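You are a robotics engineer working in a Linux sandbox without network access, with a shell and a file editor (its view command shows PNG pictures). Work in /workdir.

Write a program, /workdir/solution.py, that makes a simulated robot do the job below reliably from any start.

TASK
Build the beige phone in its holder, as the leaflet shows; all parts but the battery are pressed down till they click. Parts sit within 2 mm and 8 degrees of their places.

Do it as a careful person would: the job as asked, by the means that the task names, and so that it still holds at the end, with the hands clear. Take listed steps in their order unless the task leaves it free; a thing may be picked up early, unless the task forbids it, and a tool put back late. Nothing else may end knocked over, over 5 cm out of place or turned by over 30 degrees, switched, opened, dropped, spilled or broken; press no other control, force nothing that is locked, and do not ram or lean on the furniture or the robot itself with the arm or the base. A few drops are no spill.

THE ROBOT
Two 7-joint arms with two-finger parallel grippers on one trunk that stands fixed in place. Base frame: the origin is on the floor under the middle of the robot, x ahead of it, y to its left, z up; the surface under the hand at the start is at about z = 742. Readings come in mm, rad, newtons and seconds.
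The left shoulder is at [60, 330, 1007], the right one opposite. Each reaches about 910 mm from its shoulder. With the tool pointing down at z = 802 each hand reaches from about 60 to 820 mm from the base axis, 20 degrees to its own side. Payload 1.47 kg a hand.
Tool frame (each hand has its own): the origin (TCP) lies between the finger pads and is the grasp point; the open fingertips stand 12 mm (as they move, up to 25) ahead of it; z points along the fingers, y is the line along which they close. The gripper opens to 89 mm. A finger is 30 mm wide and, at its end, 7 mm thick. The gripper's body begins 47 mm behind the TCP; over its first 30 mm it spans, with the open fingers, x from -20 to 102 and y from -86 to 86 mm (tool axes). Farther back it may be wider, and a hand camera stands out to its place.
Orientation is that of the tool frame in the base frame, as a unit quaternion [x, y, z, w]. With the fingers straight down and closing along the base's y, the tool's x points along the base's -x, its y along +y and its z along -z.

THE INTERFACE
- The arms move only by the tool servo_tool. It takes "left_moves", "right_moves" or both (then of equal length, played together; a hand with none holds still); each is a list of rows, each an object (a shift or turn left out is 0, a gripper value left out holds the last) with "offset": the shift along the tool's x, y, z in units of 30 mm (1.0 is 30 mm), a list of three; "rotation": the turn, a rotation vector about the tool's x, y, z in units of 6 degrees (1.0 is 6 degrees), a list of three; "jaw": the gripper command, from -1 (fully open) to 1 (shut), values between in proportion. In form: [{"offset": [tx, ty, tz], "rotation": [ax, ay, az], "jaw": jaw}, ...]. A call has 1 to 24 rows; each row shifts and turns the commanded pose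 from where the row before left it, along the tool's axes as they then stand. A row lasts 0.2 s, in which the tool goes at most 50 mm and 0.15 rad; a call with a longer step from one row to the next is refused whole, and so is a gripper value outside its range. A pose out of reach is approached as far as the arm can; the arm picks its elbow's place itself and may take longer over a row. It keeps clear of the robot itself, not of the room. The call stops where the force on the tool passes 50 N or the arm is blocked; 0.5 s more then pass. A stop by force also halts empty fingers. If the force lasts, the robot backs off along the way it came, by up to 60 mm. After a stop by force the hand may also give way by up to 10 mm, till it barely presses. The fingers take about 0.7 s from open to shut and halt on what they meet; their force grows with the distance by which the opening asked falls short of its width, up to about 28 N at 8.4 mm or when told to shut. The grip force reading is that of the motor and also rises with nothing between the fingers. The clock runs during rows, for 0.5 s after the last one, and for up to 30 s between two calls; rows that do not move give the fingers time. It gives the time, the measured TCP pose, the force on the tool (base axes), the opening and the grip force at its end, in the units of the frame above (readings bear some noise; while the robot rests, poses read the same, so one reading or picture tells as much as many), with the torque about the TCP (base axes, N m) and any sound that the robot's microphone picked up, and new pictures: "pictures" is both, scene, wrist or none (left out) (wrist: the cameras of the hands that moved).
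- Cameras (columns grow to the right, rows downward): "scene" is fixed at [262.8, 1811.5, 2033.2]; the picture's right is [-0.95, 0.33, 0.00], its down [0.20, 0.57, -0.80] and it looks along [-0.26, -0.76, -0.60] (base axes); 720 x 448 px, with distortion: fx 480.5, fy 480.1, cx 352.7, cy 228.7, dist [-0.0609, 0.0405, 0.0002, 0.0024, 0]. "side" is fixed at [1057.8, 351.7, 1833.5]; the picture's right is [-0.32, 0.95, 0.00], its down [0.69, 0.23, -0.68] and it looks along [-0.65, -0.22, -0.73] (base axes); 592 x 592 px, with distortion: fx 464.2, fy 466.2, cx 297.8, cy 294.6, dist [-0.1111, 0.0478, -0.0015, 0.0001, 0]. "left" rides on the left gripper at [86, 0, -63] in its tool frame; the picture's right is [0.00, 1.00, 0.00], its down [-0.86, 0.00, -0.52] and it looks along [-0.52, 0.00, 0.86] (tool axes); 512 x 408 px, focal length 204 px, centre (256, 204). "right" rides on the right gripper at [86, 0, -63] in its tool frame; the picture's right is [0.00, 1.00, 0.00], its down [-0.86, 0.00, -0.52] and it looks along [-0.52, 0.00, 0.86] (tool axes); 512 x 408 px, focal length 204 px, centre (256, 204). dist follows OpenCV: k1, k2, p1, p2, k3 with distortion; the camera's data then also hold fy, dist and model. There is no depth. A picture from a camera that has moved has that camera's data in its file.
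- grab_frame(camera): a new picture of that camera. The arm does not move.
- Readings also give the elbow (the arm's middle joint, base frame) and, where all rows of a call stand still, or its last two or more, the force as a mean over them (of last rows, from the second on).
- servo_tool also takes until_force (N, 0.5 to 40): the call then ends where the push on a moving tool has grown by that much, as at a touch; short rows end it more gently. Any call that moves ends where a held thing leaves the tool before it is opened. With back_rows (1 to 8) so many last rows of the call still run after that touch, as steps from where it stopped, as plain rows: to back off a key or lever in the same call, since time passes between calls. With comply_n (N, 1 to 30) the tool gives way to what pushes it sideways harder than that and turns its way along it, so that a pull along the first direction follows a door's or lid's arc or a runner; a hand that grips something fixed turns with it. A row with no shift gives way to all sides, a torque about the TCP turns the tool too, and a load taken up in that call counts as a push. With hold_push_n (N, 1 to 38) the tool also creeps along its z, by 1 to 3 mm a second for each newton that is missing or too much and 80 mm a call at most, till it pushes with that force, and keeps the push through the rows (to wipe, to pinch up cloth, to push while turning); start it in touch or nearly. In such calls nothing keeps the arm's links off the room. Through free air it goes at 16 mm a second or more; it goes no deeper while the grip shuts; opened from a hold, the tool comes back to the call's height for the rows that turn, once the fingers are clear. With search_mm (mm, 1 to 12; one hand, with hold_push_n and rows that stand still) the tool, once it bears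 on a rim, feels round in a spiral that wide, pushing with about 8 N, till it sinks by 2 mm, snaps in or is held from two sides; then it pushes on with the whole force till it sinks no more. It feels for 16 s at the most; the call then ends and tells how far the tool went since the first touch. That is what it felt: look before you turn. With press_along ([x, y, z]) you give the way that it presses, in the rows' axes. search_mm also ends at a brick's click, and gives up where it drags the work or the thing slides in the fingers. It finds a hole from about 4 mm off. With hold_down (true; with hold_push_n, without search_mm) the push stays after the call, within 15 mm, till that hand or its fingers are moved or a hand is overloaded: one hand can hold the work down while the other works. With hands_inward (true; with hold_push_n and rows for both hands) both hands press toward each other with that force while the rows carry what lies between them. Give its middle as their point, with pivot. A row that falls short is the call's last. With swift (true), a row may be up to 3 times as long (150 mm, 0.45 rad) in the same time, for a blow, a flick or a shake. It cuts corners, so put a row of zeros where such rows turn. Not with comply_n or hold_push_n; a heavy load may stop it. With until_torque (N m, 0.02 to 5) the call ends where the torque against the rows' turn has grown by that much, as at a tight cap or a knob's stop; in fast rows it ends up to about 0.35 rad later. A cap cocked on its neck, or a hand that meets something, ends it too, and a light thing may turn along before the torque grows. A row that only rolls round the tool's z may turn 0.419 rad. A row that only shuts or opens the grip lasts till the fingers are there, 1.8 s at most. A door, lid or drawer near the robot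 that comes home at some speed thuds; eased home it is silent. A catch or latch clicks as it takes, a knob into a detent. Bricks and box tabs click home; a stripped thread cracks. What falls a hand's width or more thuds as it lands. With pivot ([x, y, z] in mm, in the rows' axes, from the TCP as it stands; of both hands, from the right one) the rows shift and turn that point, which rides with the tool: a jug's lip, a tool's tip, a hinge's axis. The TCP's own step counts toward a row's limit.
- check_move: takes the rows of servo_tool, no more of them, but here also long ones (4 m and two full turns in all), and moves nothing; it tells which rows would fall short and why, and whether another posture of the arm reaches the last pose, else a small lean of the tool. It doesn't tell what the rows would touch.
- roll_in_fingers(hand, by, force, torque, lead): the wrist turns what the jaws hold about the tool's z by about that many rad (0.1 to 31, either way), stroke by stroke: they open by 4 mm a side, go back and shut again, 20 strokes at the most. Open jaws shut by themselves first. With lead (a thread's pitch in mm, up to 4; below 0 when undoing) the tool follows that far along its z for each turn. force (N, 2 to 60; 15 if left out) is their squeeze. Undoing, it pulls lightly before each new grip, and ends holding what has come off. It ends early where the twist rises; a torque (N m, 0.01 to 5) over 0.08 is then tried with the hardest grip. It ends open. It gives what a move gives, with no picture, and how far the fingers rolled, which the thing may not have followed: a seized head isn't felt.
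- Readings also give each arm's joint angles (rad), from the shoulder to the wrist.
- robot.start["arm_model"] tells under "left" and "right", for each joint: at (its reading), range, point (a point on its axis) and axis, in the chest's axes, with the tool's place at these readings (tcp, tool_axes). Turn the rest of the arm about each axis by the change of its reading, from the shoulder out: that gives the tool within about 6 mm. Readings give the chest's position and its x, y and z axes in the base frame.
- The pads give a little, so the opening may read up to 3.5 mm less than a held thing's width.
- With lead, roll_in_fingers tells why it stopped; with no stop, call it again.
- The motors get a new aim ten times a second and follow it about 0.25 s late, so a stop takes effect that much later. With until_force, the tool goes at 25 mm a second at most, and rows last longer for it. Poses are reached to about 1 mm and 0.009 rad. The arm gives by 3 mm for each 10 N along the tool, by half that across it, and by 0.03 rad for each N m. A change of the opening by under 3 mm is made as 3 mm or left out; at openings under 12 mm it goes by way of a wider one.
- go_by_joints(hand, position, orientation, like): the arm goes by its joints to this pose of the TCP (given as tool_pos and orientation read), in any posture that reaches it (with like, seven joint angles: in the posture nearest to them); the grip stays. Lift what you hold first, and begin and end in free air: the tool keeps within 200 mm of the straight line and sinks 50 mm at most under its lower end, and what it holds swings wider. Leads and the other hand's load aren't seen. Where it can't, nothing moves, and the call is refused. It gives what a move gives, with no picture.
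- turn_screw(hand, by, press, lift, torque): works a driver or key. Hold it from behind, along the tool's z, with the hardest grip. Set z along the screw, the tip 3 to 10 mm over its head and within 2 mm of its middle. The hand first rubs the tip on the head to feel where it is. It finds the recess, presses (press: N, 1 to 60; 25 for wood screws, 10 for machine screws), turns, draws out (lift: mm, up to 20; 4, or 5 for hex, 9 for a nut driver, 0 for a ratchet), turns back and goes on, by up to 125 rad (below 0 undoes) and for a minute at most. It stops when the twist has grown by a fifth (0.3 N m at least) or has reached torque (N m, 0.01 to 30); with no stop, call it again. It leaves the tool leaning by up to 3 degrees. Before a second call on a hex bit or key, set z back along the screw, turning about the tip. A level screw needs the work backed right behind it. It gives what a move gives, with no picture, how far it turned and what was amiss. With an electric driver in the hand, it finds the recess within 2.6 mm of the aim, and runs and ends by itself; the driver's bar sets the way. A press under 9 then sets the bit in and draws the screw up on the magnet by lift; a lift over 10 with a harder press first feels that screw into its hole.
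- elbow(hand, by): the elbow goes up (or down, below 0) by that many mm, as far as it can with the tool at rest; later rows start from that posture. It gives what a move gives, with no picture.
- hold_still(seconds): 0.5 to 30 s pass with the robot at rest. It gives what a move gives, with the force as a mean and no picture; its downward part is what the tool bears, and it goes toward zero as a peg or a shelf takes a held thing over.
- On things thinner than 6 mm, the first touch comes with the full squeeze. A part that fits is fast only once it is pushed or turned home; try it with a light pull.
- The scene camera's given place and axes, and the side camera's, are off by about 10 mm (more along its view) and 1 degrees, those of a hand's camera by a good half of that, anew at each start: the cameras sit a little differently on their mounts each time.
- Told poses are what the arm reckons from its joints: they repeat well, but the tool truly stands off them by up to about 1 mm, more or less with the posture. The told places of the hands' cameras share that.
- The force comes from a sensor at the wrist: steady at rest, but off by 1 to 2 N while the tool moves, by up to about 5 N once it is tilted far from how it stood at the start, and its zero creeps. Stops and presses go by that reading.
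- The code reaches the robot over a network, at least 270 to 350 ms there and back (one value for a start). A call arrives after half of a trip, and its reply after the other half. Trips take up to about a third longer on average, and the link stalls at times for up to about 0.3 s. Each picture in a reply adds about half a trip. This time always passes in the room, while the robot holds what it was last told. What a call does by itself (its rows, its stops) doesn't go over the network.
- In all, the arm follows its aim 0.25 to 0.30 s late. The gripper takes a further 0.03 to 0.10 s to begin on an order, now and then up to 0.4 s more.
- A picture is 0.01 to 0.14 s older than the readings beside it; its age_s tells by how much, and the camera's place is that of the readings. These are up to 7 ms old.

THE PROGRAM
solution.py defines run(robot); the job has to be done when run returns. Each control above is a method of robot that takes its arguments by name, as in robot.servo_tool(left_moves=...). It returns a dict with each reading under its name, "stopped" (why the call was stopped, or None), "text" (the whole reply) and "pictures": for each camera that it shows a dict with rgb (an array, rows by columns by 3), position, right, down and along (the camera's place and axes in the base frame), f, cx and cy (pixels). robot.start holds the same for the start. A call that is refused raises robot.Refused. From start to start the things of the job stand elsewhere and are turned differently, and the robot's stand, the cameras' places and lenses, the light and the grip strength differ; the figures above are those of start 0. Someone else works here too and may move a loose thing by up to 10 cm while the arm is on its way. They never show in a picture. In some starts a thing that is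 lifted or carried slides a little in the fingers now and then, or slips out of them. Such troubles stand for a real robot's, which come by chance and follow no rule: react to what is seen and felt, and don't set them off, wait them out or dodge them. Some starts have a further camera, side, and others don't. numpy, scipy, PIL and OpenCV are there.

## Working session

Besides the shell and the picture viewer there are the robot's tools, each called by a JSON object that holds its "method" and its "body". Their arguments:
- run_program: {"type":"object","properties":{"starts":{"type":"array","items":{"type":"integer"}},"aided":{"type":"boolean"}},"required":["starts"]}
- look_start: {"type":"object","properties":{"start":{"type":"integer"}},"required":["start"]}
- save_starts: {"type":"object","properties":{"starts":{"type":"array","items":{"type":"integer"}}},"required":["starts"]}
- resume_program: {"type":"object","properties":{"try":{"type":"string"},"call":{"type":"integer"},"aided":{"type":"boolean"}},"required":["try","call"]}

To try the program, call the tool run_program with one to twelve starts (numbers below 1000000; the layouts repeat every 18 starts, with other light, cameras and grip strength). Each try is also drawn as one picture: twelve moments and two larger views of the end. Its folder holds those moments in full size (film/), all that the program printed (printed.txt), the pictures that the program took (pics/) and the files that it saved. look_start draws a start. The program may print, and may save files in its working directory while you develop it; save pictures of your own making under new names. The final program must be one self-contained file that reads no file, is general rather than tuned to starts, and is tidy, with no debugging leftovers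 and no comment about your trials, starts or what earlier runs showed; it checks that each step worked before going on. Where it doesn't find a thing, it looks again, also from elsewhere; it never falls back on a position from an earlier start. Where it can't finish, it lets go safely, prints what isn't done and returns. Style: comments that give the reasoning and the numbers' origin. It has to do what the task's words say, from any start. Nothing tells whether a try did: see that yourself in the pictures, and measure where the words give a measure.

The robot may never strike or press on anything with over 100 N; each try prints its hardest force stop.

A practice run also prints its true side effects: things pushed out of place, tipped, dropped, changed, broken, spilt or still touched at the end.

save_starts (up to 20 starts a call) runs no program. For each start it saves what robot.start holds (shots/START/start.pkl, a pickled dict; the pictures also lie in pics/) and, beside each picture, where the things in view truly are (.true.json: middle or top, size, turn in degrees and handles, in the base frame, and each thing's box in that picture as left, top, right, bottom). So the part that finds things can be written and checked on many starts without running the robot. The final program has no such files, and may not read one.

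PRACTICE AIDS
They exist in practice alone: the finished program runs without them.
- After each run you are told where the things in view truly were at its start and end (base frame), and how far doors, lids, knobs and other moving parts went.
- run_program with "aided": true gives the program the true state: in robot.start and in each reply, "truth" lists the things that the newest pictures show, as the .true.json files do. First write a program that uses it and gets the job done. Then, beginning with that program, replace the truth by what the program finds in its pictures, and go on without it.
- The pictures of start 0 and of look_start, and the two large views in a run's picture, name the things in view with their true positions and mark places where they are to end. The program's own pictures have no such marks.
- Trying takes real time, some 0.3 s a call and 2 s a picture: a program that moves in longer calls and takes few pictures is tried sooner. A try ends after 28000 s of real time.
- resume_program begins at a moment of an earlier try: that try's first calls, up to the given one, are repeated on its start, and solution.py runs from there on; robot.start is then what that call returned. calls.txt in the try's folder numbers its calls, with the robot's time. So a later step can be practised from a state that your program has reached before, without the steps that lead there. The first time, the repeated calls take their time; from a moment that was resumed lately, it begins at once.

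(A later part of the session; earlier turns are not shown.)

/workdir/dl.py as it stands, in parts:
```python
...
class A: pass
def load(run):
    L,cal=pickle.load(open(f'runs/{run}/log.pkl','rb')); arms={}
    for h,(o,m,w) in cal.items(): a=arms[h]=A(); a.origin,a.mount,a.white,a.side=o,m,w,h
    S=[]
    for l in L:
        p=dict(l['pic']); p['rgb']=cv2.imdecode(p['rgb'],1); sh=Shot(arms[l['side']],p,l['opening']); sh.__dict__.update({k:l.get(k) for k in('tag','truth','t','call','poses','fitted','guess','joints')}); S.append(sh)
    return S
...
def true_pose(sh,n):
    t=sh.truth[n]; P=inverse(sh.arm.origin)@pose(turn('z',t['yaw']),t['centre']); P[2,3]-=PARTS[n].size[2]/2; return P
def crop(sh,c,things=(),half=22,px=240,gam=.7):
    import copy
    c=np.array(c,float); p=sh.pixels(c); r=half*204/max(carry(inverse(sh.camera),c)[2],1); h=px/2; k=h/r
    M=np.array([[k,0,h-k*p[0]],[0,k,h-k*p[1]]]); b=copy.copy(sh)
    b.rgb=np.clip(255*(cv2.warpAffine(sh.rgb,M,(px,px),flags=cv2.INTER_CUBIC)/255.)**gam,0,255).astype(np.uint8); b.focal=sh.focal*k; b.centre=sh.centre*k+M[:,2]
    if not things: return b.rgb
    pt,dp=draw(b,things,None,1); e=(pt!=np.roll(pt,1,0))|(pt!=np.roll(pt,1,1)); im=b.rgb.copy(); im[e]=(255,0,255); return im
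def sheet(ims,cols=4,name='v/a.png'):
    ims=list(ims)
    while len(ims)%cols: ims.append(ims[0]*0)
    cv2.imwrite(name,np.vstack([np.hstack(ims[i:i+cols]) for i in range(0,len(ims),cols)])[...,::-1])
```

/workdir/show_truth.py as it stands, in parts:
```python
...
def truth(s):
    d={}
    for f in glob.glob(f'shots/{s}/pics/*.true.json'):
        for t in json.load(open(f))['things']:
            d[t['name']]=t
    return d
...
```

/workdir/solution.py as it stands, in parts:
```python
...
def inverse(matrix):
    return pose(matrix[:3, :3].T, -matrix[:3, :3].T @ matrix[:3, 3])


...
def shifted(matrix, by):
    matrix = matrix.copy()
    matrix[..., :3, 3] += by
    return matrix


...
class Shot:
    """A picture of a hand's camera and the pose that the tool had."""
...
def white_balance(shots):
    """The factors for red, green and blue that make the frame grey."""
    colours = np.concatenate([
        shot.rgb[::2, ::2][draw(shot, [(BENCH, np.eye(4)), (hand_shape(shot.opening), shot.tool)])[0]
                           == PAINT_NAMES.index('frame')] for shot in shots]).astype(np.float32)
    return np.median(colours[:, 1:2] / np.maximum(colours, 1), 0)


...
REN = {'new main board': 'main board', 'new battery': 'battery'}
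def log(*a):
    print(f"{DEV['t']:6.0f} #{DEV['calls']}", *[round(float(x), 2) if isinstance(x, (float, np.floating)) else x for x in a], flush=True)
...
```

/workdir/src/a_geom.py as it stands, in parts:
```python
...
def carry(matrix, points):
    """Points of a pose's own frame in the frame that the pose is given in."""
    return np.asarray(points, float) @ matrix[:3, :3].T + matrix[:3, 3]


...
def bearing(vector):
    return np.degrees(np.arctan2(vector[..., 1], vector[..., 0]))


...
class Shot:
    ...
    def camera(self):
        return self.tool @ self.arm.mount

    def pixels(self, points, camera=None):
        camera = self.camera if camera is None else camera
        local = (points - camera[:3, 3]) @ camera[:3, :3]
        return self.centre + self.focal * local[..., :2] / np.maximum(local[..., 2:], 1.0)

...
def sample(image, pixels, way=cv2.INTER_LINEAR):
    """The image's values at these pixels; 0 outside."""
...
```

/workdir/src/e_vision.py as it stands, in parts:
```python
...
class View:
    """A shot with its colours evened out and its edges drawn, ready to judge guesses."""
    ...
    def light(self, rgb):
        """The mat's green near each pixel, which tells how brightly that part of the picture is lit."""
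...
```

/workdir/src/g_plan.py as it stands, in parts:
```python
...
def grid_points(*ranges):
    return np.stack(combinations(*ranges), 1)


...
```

```bash
cd /workdir; export OMP_NUM_THREADS=1 OPENBLAS_NUM_THREADS=1; ls shots | tr '\n' ' '; python3 - <<'E'
import pickle,numpy as np,json,glob,cv2
np.set_printoptions(precision=0,suppress=True,linewidth=200)
ph=pickle.load(open('v/phones.pkl','rb')); print(list(ph))
ims=[]
for s in range(18):
    T={}
    for f in glob.glob(f'shots/{s}/**/*.true.json',recursive=True):
        j=json.load(open(f)); j=j if isinstance(j,list) else j.get('things',j)
        for t in j: T[t['name']]=t
    if s==0: print(list(T))
    k=[n for n in T if 'leaf' in n or 'guide' in n or 'sheet' in n]
    P=ph[s] if s in ph else None
    if P is not None:
        Pi=np.linalg.inv(P)
        print(s,'phone',P[:2,3],round(np.degrees(np.arctan2(P[1,0],P[0,0]))),[(n,(Pi@np.r_[T[n].get('centre',T[n].get('top')),1])[:3],T[n]['size']) for n in k])
    f=glob.glob(f'shots/{s}/**/*scene.png',recursive=True)[0]; ims.append(cv2.resize(cv2.imread(f),(400,250)))
cv2.imwrite('v/a.png',np.vstack([np.hstack(ims[i:i+3]) for i in range(0,18,3)]))
E
```

```text
0 1 10 11 12 13 14 15 16 17 2 3 4 5 6 7 8 9 [0, 1, 2, 3, 4, 5, 6, 7, 8, 9, 10, 11, 12, 13, 14, 15, 16, 17]
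['new battery', 'new main board', 'port board', 'earpiece', 'front camera', 'main camera', 'wide camera', 'headphone socket', 'speaker box', 'flex cable', 'upper cover', 'lower cover', 'back shell', 'camera window', 'charger board', 'contact frame']
0 phone [527. -16.] -135 []
1 phone [668. 124.] -135 []
2 phone [632. -53.] -135 [('leaflet', array([-57., 277., 106.]), [420.0, 193.0, 265.0])]
3 phone [632.  88.] -135 []
4 phone [526. -17.] -135 [('leaflet', array([ 20., 328., 106.]), [420.0, 193.0, 265.0])]
5 phone [668.  54.] -135 []
6 phone [562.  18.] -135 [('leaflet', array([ 23., 295., 106.]), [420.0, 193.0, 265.0])]
7 phone [632.  88.] -135 []
8 phone [701. -61.] -136 [('leaflet', array([ 23., 281., 106.]), [420.0, 193.0, 265.0])]
9 phone [597.  54.] -135 [('leaflet', array([-57., 255., 106.]), [420.0, 193.0, 265.0])]
10 phone [585.   8.] -92 []
11 phone [597. -20.] -136 []
12 phone [585.  10.] -90 []
13 phone [526. -18.] -135 [('leaflet', array([-13., 310., 106.]), [420.0, 193.0, 265.0])]
14 phone [561. -54.] -135 []
15 phone [667.  53.] -135 []
16 phone [595. -88.] -135 [('leaflet', array([ 19., 305., 107.]), [420.0, 193.0, 265.0])]
17 phone [599.  45.] -136 []
```

View /workdir/v/a.png

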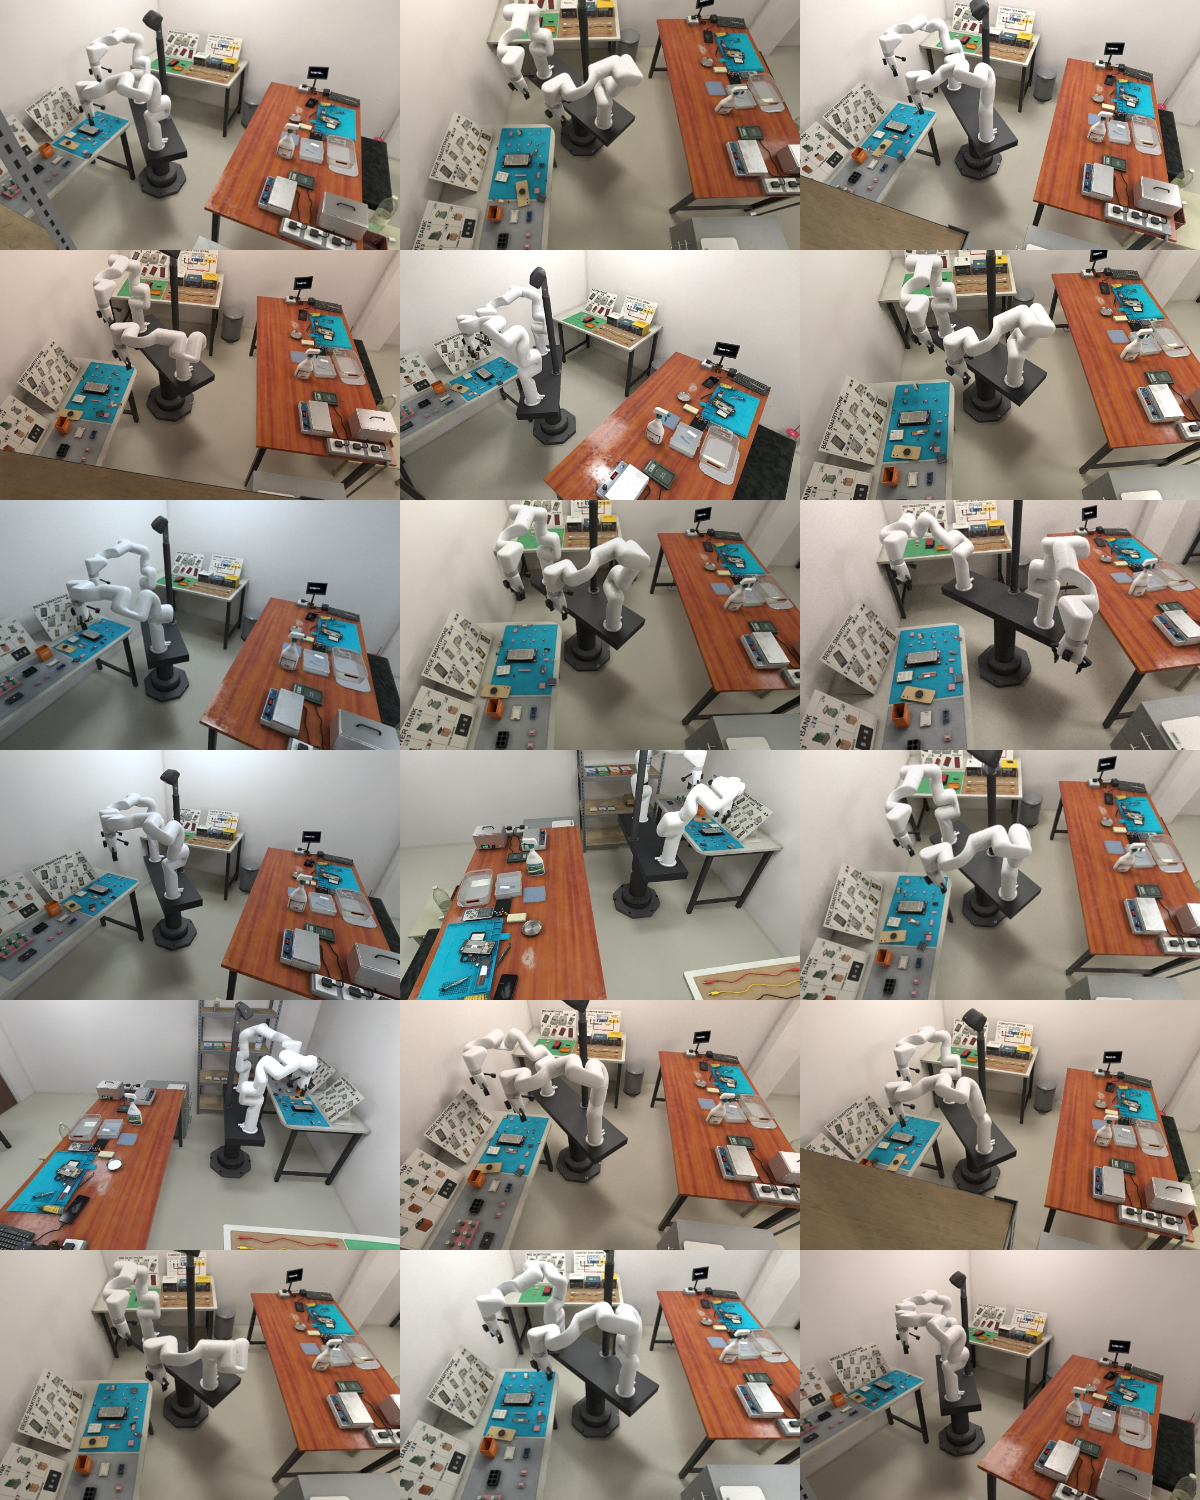

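```bash
cd /workdir; export OMP_NUM_THREADS=1 OPENBLAS_NUM_THREADS=1; cat > t22.py <<'E'
from dl import *
S=load('017_start4')
B=[s for s in S if 'battery' in s.tag]
ims=[]
for s in B[:12]:
    P=true_pose(s,'battery'); v=View(s)
    pts=carry(P,grid_points([-20,-10,0,10,20],[-25,-10,5],[6])); px=s.pixels(pts)
    raw=np.median(sample(s.rgb,px),0); col=np.median(sample(v.colours,px),0); li=np.median(sample(v.light(s.rgb*s.arm.white),px))
    print(int(s.t),s.side,s.tag,P[:3,3],round(bearing(P[:3,0])),'raw',raw,'light',round(li),'L',round(float(np.exp(col[0])-10)),'cam',s.camera[:3,3])
    ims.append(cv2.resize(s.rgb,(384,306)))
sheet(ims,4)
E
python3 t22.py
```

```text
Traceback (most recent call last):
  File "/workdir/t22.py", line 9, in <module>
    print(int(s.t),s.side,s.tag,P[:3,3],round(bearing(P[:3,0])),'raw',raw,'light',round(li),'L',round(float(np.exp(col[0])-10)),'cam',s.camera[:3,3])
                   ^^^^^^
AttributeError: 'Shot' object has no attribute 'side'
```

View /workdir/v/a.png

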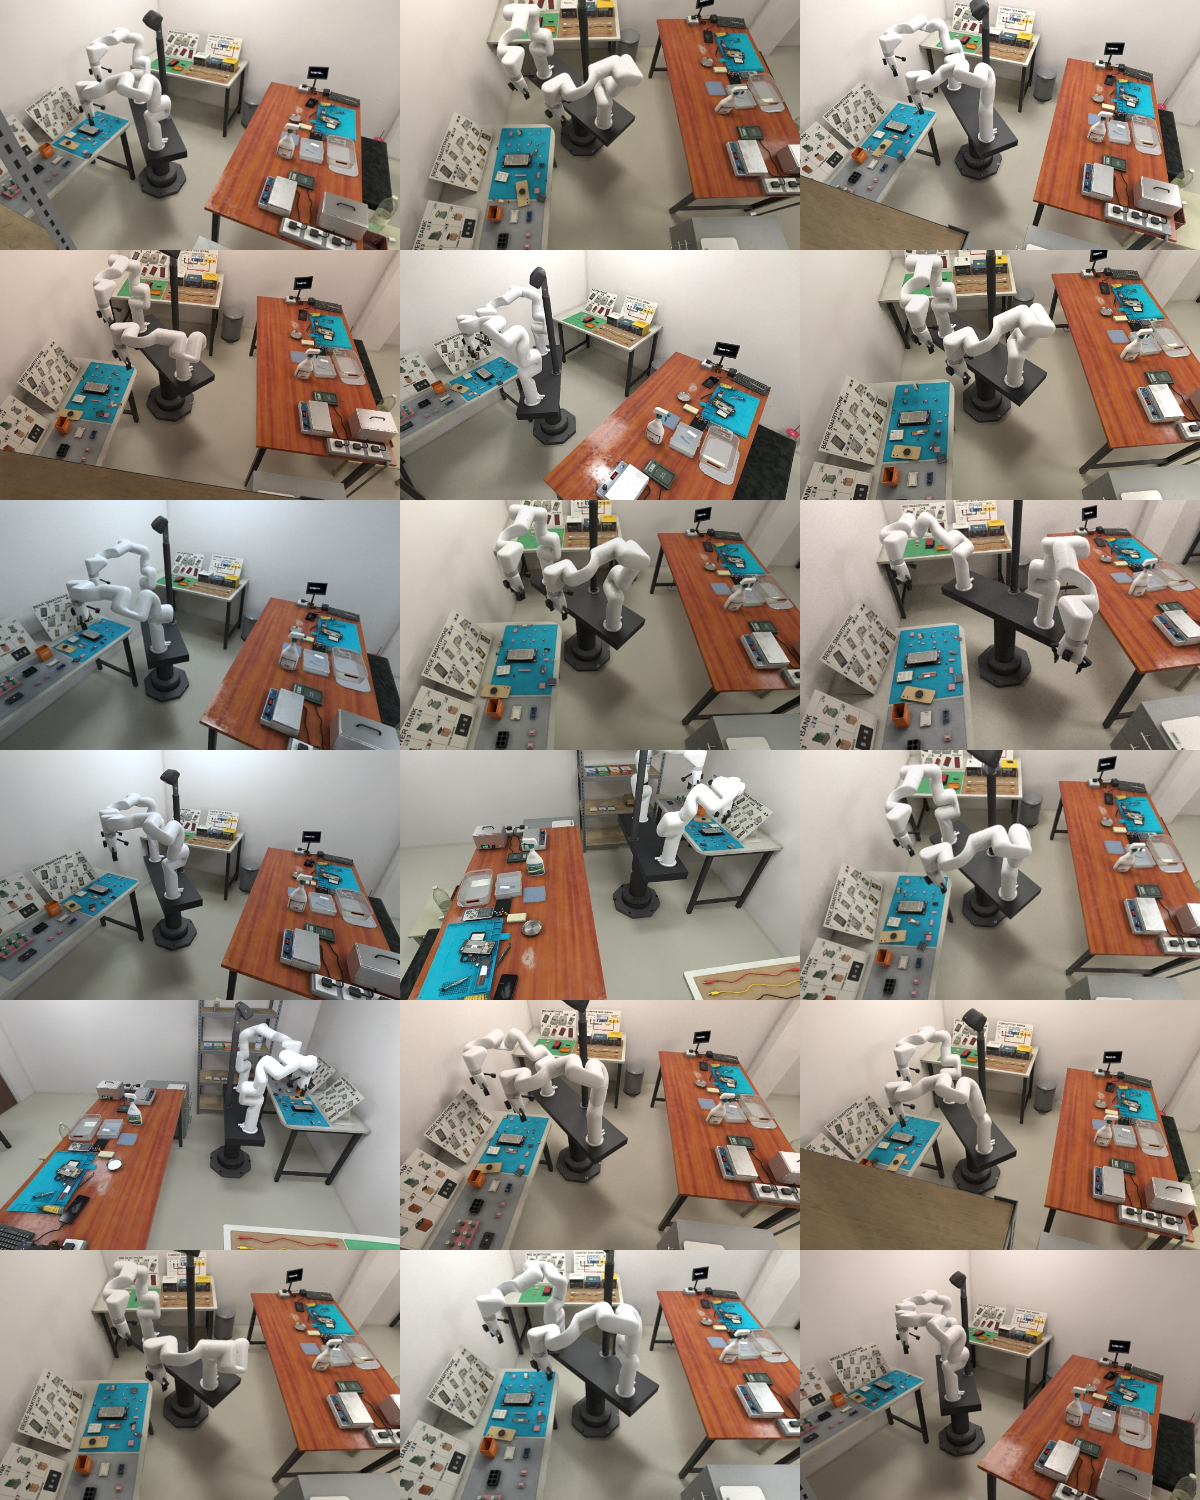

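```bash
cd /workdir; export OMP_NUM_THREADS=1 OPENBLAS_NUM_THREADS=1; sed -i 's/s\.side,/s.arm.side,/' t22.py; python3 t22.py
```

```text
1142 left battery [-110.1   87.3    6.9] -5 raw [203. 216. 223.] light 117 L 241 cam [-107.3  104.2  111.3]
1149 left battery [-110.1   87.3    6.9] -5 raw [207. 222. 232.] light 123 L 216 cam [-51.3  87.9  80.5]
1185 right battery [-110.2   86.7    7.6] -5 raw [127. 125. 114.] light 86 L 179 cam [-126.8   93.9  110.3]
1192 right battery [-110.2   86.7    7.6] -5 raw [169. 169. 159.] light 85 L 242 cam [-120.6   29.4   80. ]
1198 right hover:battery [-110.2   86.7    7.6] -5 raw [168. 170. 160.] light 90 L 239 cam [-112.7   -1.6  105.7]
1205 right lifted:battery [-110.9   86.    19.6] -5 raw [166. 166. 158.] light 94 L 222 cam [-112.8   -2.   103.7]
1210 right above:battery [ -0.7 -11.8  33.6] 0 raw [185. 185. 177.] light 122 L 195 cam [  5.7 -99.2 118.9]
1214 right down:battery [ -0.7 -11.8  24.6] 0 raw [162. 164. 154.] light 108 L 192 cam [   5.5 -100.3  108.9]
1221 right battery [ -0.7 -11.8  23.6] 0 raw [196. 197. 187.] light 114 L 218 cam [ -4.9 -27.  128.4]
1230 right battery [ -0.7 -11.8  23.6] 0 raw [140. 139. 129.] light 104 L 164 cam [-8.3 29.6 97.6]
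1349 left battery [ -0.6 -11.1  22.9] 0 raw [168. 178. 185.] light 116 L 193 cam [272.1 176.6 128. ]
1368 right battery [ -0.7 -11.8  23.6] 0 raw [0. 0. 0.] light 0 L -9 cam [234.4 189.8  82.5]
```

View /workdir/v/a.png

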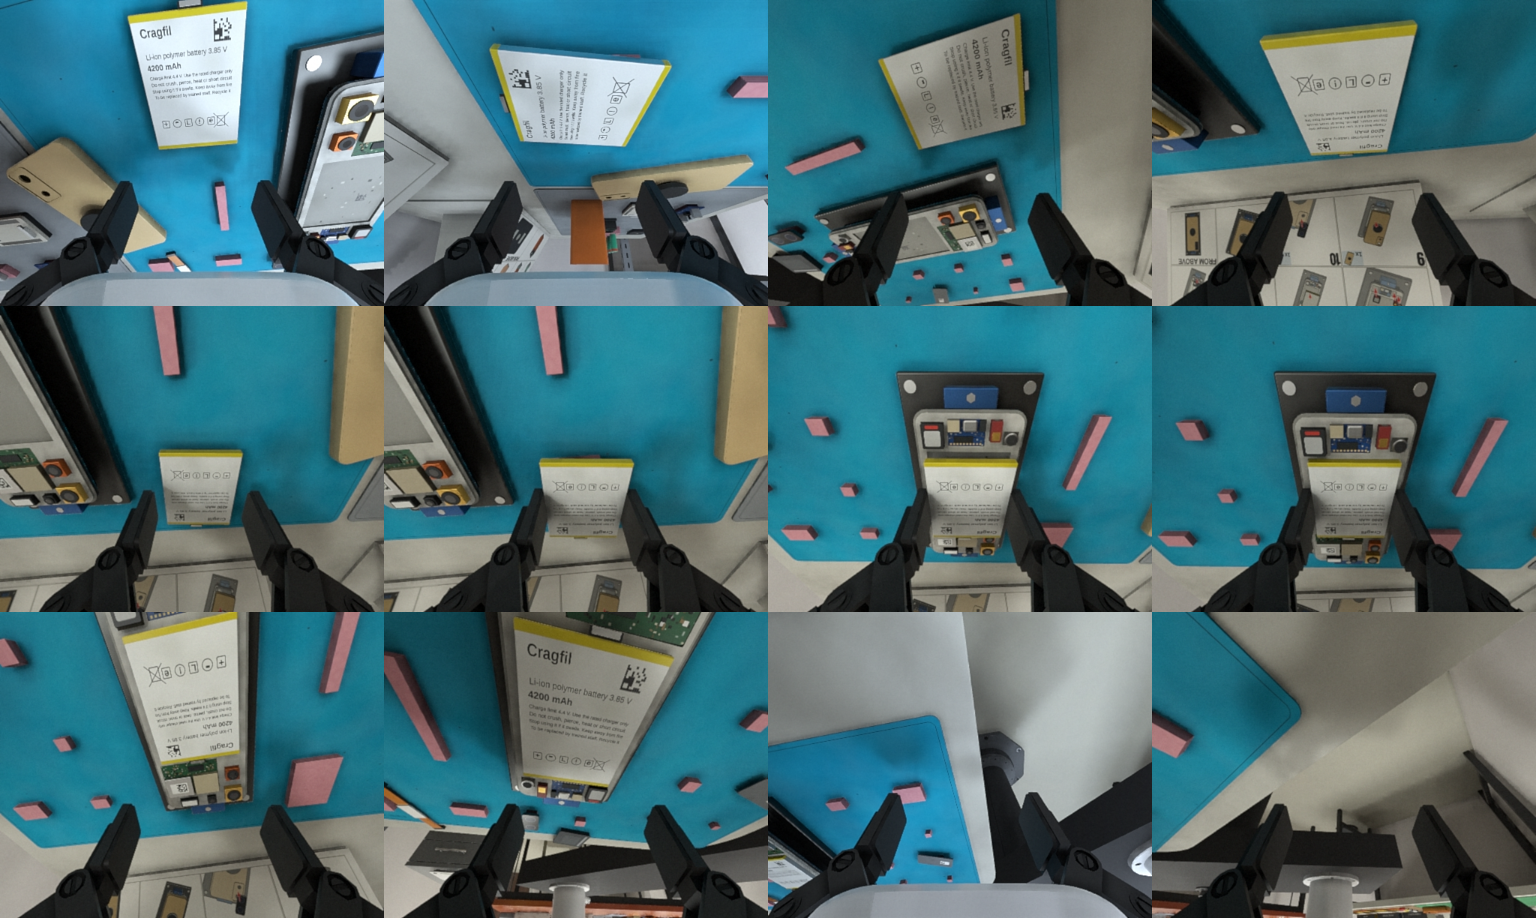

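```bash
cd /workdir; export OMP_NUM_THREADS=1 OPENBLAS_NUM_THREADS=1; cat data2.py; cat t19.py | head -50; ls v/*.pkl | tr '\n' ' '
```

```text
import pickle,glob,re,sys,time
for f in sorted(glob.glob('/workdir/src/[a-y]_*.py')): exec(compile(open(f).read(),f,'exec'))
np.set_printoptions(precision=2,suppress=True,linewidth=190)
class FakeArm: pass
REN={'new main board':'main board','new battery':'battery'}
def load(s,run='009'):
    log,cal=pickle.load(open(f'/workdir/runs/{run}_start{s}/log.pkl','rb'))
    arms={}
    for h,(m,p) in cal.items():
        a=arms[h]=FakeArm();a.mount=m;a.origin=shifted(p,(0,0,-25));a.side=h
    S=[];T={}
    for l in log:
        if l['side'] not in arms: continue
        sh=Shot(arms[l['side']],l['pic'],l['opening']);sh.tag=REN.get(l['tag'],l['tag']);T={**T,**{REN.get(t['name'],t['name']):t for t in l['truth'] or []}};sh.truth=T;S.append(sh)
    for a in arms.values():
        v=[]
        for sh in [x for x in S if x.arm is a and x.tag=='cal']:
            p,d=draw(sh,[(BENCH,np.eye(4)),(hand_shape(sh.opening),sh.tool)]); v.append(sh.rgb[::2,::2][p==PAINT_NAMES.index('frame')])
        v=np.concatenate(v).astype(float); a.white=np.median(v[:,1:2]/np.maximum(v,1),0).astype(np.float32)
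    return S,arms
def true_pose(t,origin):
    """flat pose from truth, phone coords (z from truth foot)"""
    P=inverse(origin)@pose(turn('z',t['yaw']),t['centre']); P[2,3]=t['foot_top_z'][0]-742; return P
STARTS=[0,1,2,3,4,5,6,7,9,12,14,15]
def outline(sh,things,k=3,im=None,col=(255,0,255)):
    big=FakeArm(); 
    import copy; b=copy.copy(sh); b.rgb=cv2.resize(sh.rgb,None,fx=k,fy=k,interpolation=cv2.INTER_CUBIC); b.focal=sh.focal*k; b.centre=(sh.centre+.5)*k-.5
    p,d=draw(b,things,None,1); e=(p!=np.roll(p,1,0))|(p!=np.roll(p,1,1))
    im=b.rgb.copy(); im[e]=col; return im
from t15 import *
import t15
rows=[]
def big(sh,c,things,h):
    import copy
    p=sh.pixels(np.array(c,float)); r=h*204/max(carry(inverse(sh.camera),c)[2],1); k=160/r
    M=np.array([[k,0,160-k*p[0]],[0,k,120-k*p[1]]]); b=copy.copy(sh)
    b.rgb=np.clip(255*(cv2.warpAffine(sh.rgb,M,(320,240),flags=cv2.INTER_CUBIC)/255.)**.65,0,255).astype(np.uint8)[::-1,::-1].copy()[::-1,::-1]; b.focal=sh.focal*k; b.centre=sh.centre*k+M[:,2]
    im=b.rgb.copy()
    if things:
        pt,dp=draw(b,things,None,1); e=(pt!=np.roll(pt,1,0))|(pt!=np.roll(pt,1,1))|(np.abs(dp-np.roll(dp,1,0))>2); im[e]=(255,0,255)
    return im[::-1,::-1]
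for n in sys.argv[1:]:
  for s in (13,16):
    S,A=load(s,'016'); sh=[x for x in S if x.tag==n]
    if not sh: continue
    t=sh[-1].truth[n]; c=carry(inverse(sh[0].arm.origin),t['centre']); cal=sorted([x for x in S if x.tag=='cal'],key=lambda x:np.linalg.norm(x.camera[:3,3]-c))[:2]
    se=mk(n,[View(x) for x in sh+cal],{}); r=se.run(c[:2]-15,c[:2]+15); report(s,n,r[0],t,sh[0].arm.origin,se.debug); h=PARTS[n].size.max()*.7
    rows.append([big(x,c,th,h) for x in sh for th in ([],[(SHAPES[n],r[0])])])
sheet(rows)
v/cal12.pkl v/close0.pkl v/close1.pkl v/close12.pkl v/close14.pkl v/close15.pkl v/close2.pkl v/close3.pkl v/close4.pkl v/close5.pkl v/close6.pkl v/close7.pkl v/close9.pkl v/known0.pkl v/known1.pkl v/known12.pkl v/known14.pkl v/known15.pkl v/known2.pkl v/known3.pkl v/known4.pkl v/known5.pkl v/known6.pkl v/known7.pkl v/known9.pkl v/phones.pkl 
```

```bash
cd /workdir; export OMP_NUM_THREADS=1 OPENBLAS_NUM_THREADS=1; cat > d9.py <<'E'
"""Run 009's shots (12 layouts) for the present solution.py."""
from dl import *
STARTS=[0,1,2,3,4,5,6,7,9,12,14,15]
def load9(s,run='009'):
    L,cal=pickle.load(open(f'/workdir/runs/{run}_start{s}/log.pkl','rb')); arms={}
    for h,(m,p) in cal.items(): a=arms[h]=A();a.mount=m;a.origin=shifted(p,(0,0,-25));a.side=h
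    S=[];T={}
    for l in L:
        if l['side'] not in arms: continue
        sh=Shot(arms[l['side']],l['pic'],l['opening']);sh.tag=REN.get(l['tag'],l['tag']);T={**T,**{REN.get(t['name'],t['name']):t for t in l['truth'] or []}};sh.truth=T;S.append(sh)
    for a in arms.values(): a.white=white_balance([x for x in S if x.arm is a and x.tag=='cal']).astype(np.float32)
    return S
def known(s):
    return {**pickle.load(open(f'v/known{s}.pkl','rb')),**{n:v[0] for n,v in pickle.load(open(f'v/close{s}.pkl','rb')).items()}}
E
cat > t23.py <<'E'
from d9 import *
ims=[]
n='front camera'
def lab(im,t): im=im.copy(); cv2.putText(im,t,(2,12),0,.45,(255,255,0),1); return im
for s in STARTS:
    for sh in [x for x in load9(s) if x.tag==n][:2]:
        t=sh.truth[n]; c=carry(inverse(sh.arm.origin),t['centre']); ims.append(lab(crop(sh,c,(),9,150,.55),f"{s} t{t['tilt']} d{np.linalg.norm(sh.camera[:3,3]-c):.0f}"))
for r in('017_start0','017_start4'):
    for sh in [x for x in load(r) if x.tag==n][:8]:
        t=sh.truth[n]; c=carry(inverse(sh.arm.origin),t['centre']); ims.append(lab(crop(sh,c,(),9,150,.55),f"{r[-1]} t{t['tilt']} {sh.t:.0f}"))
sheet(ims,8)
E
python3 t23.py
```

```text
(no output)
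```

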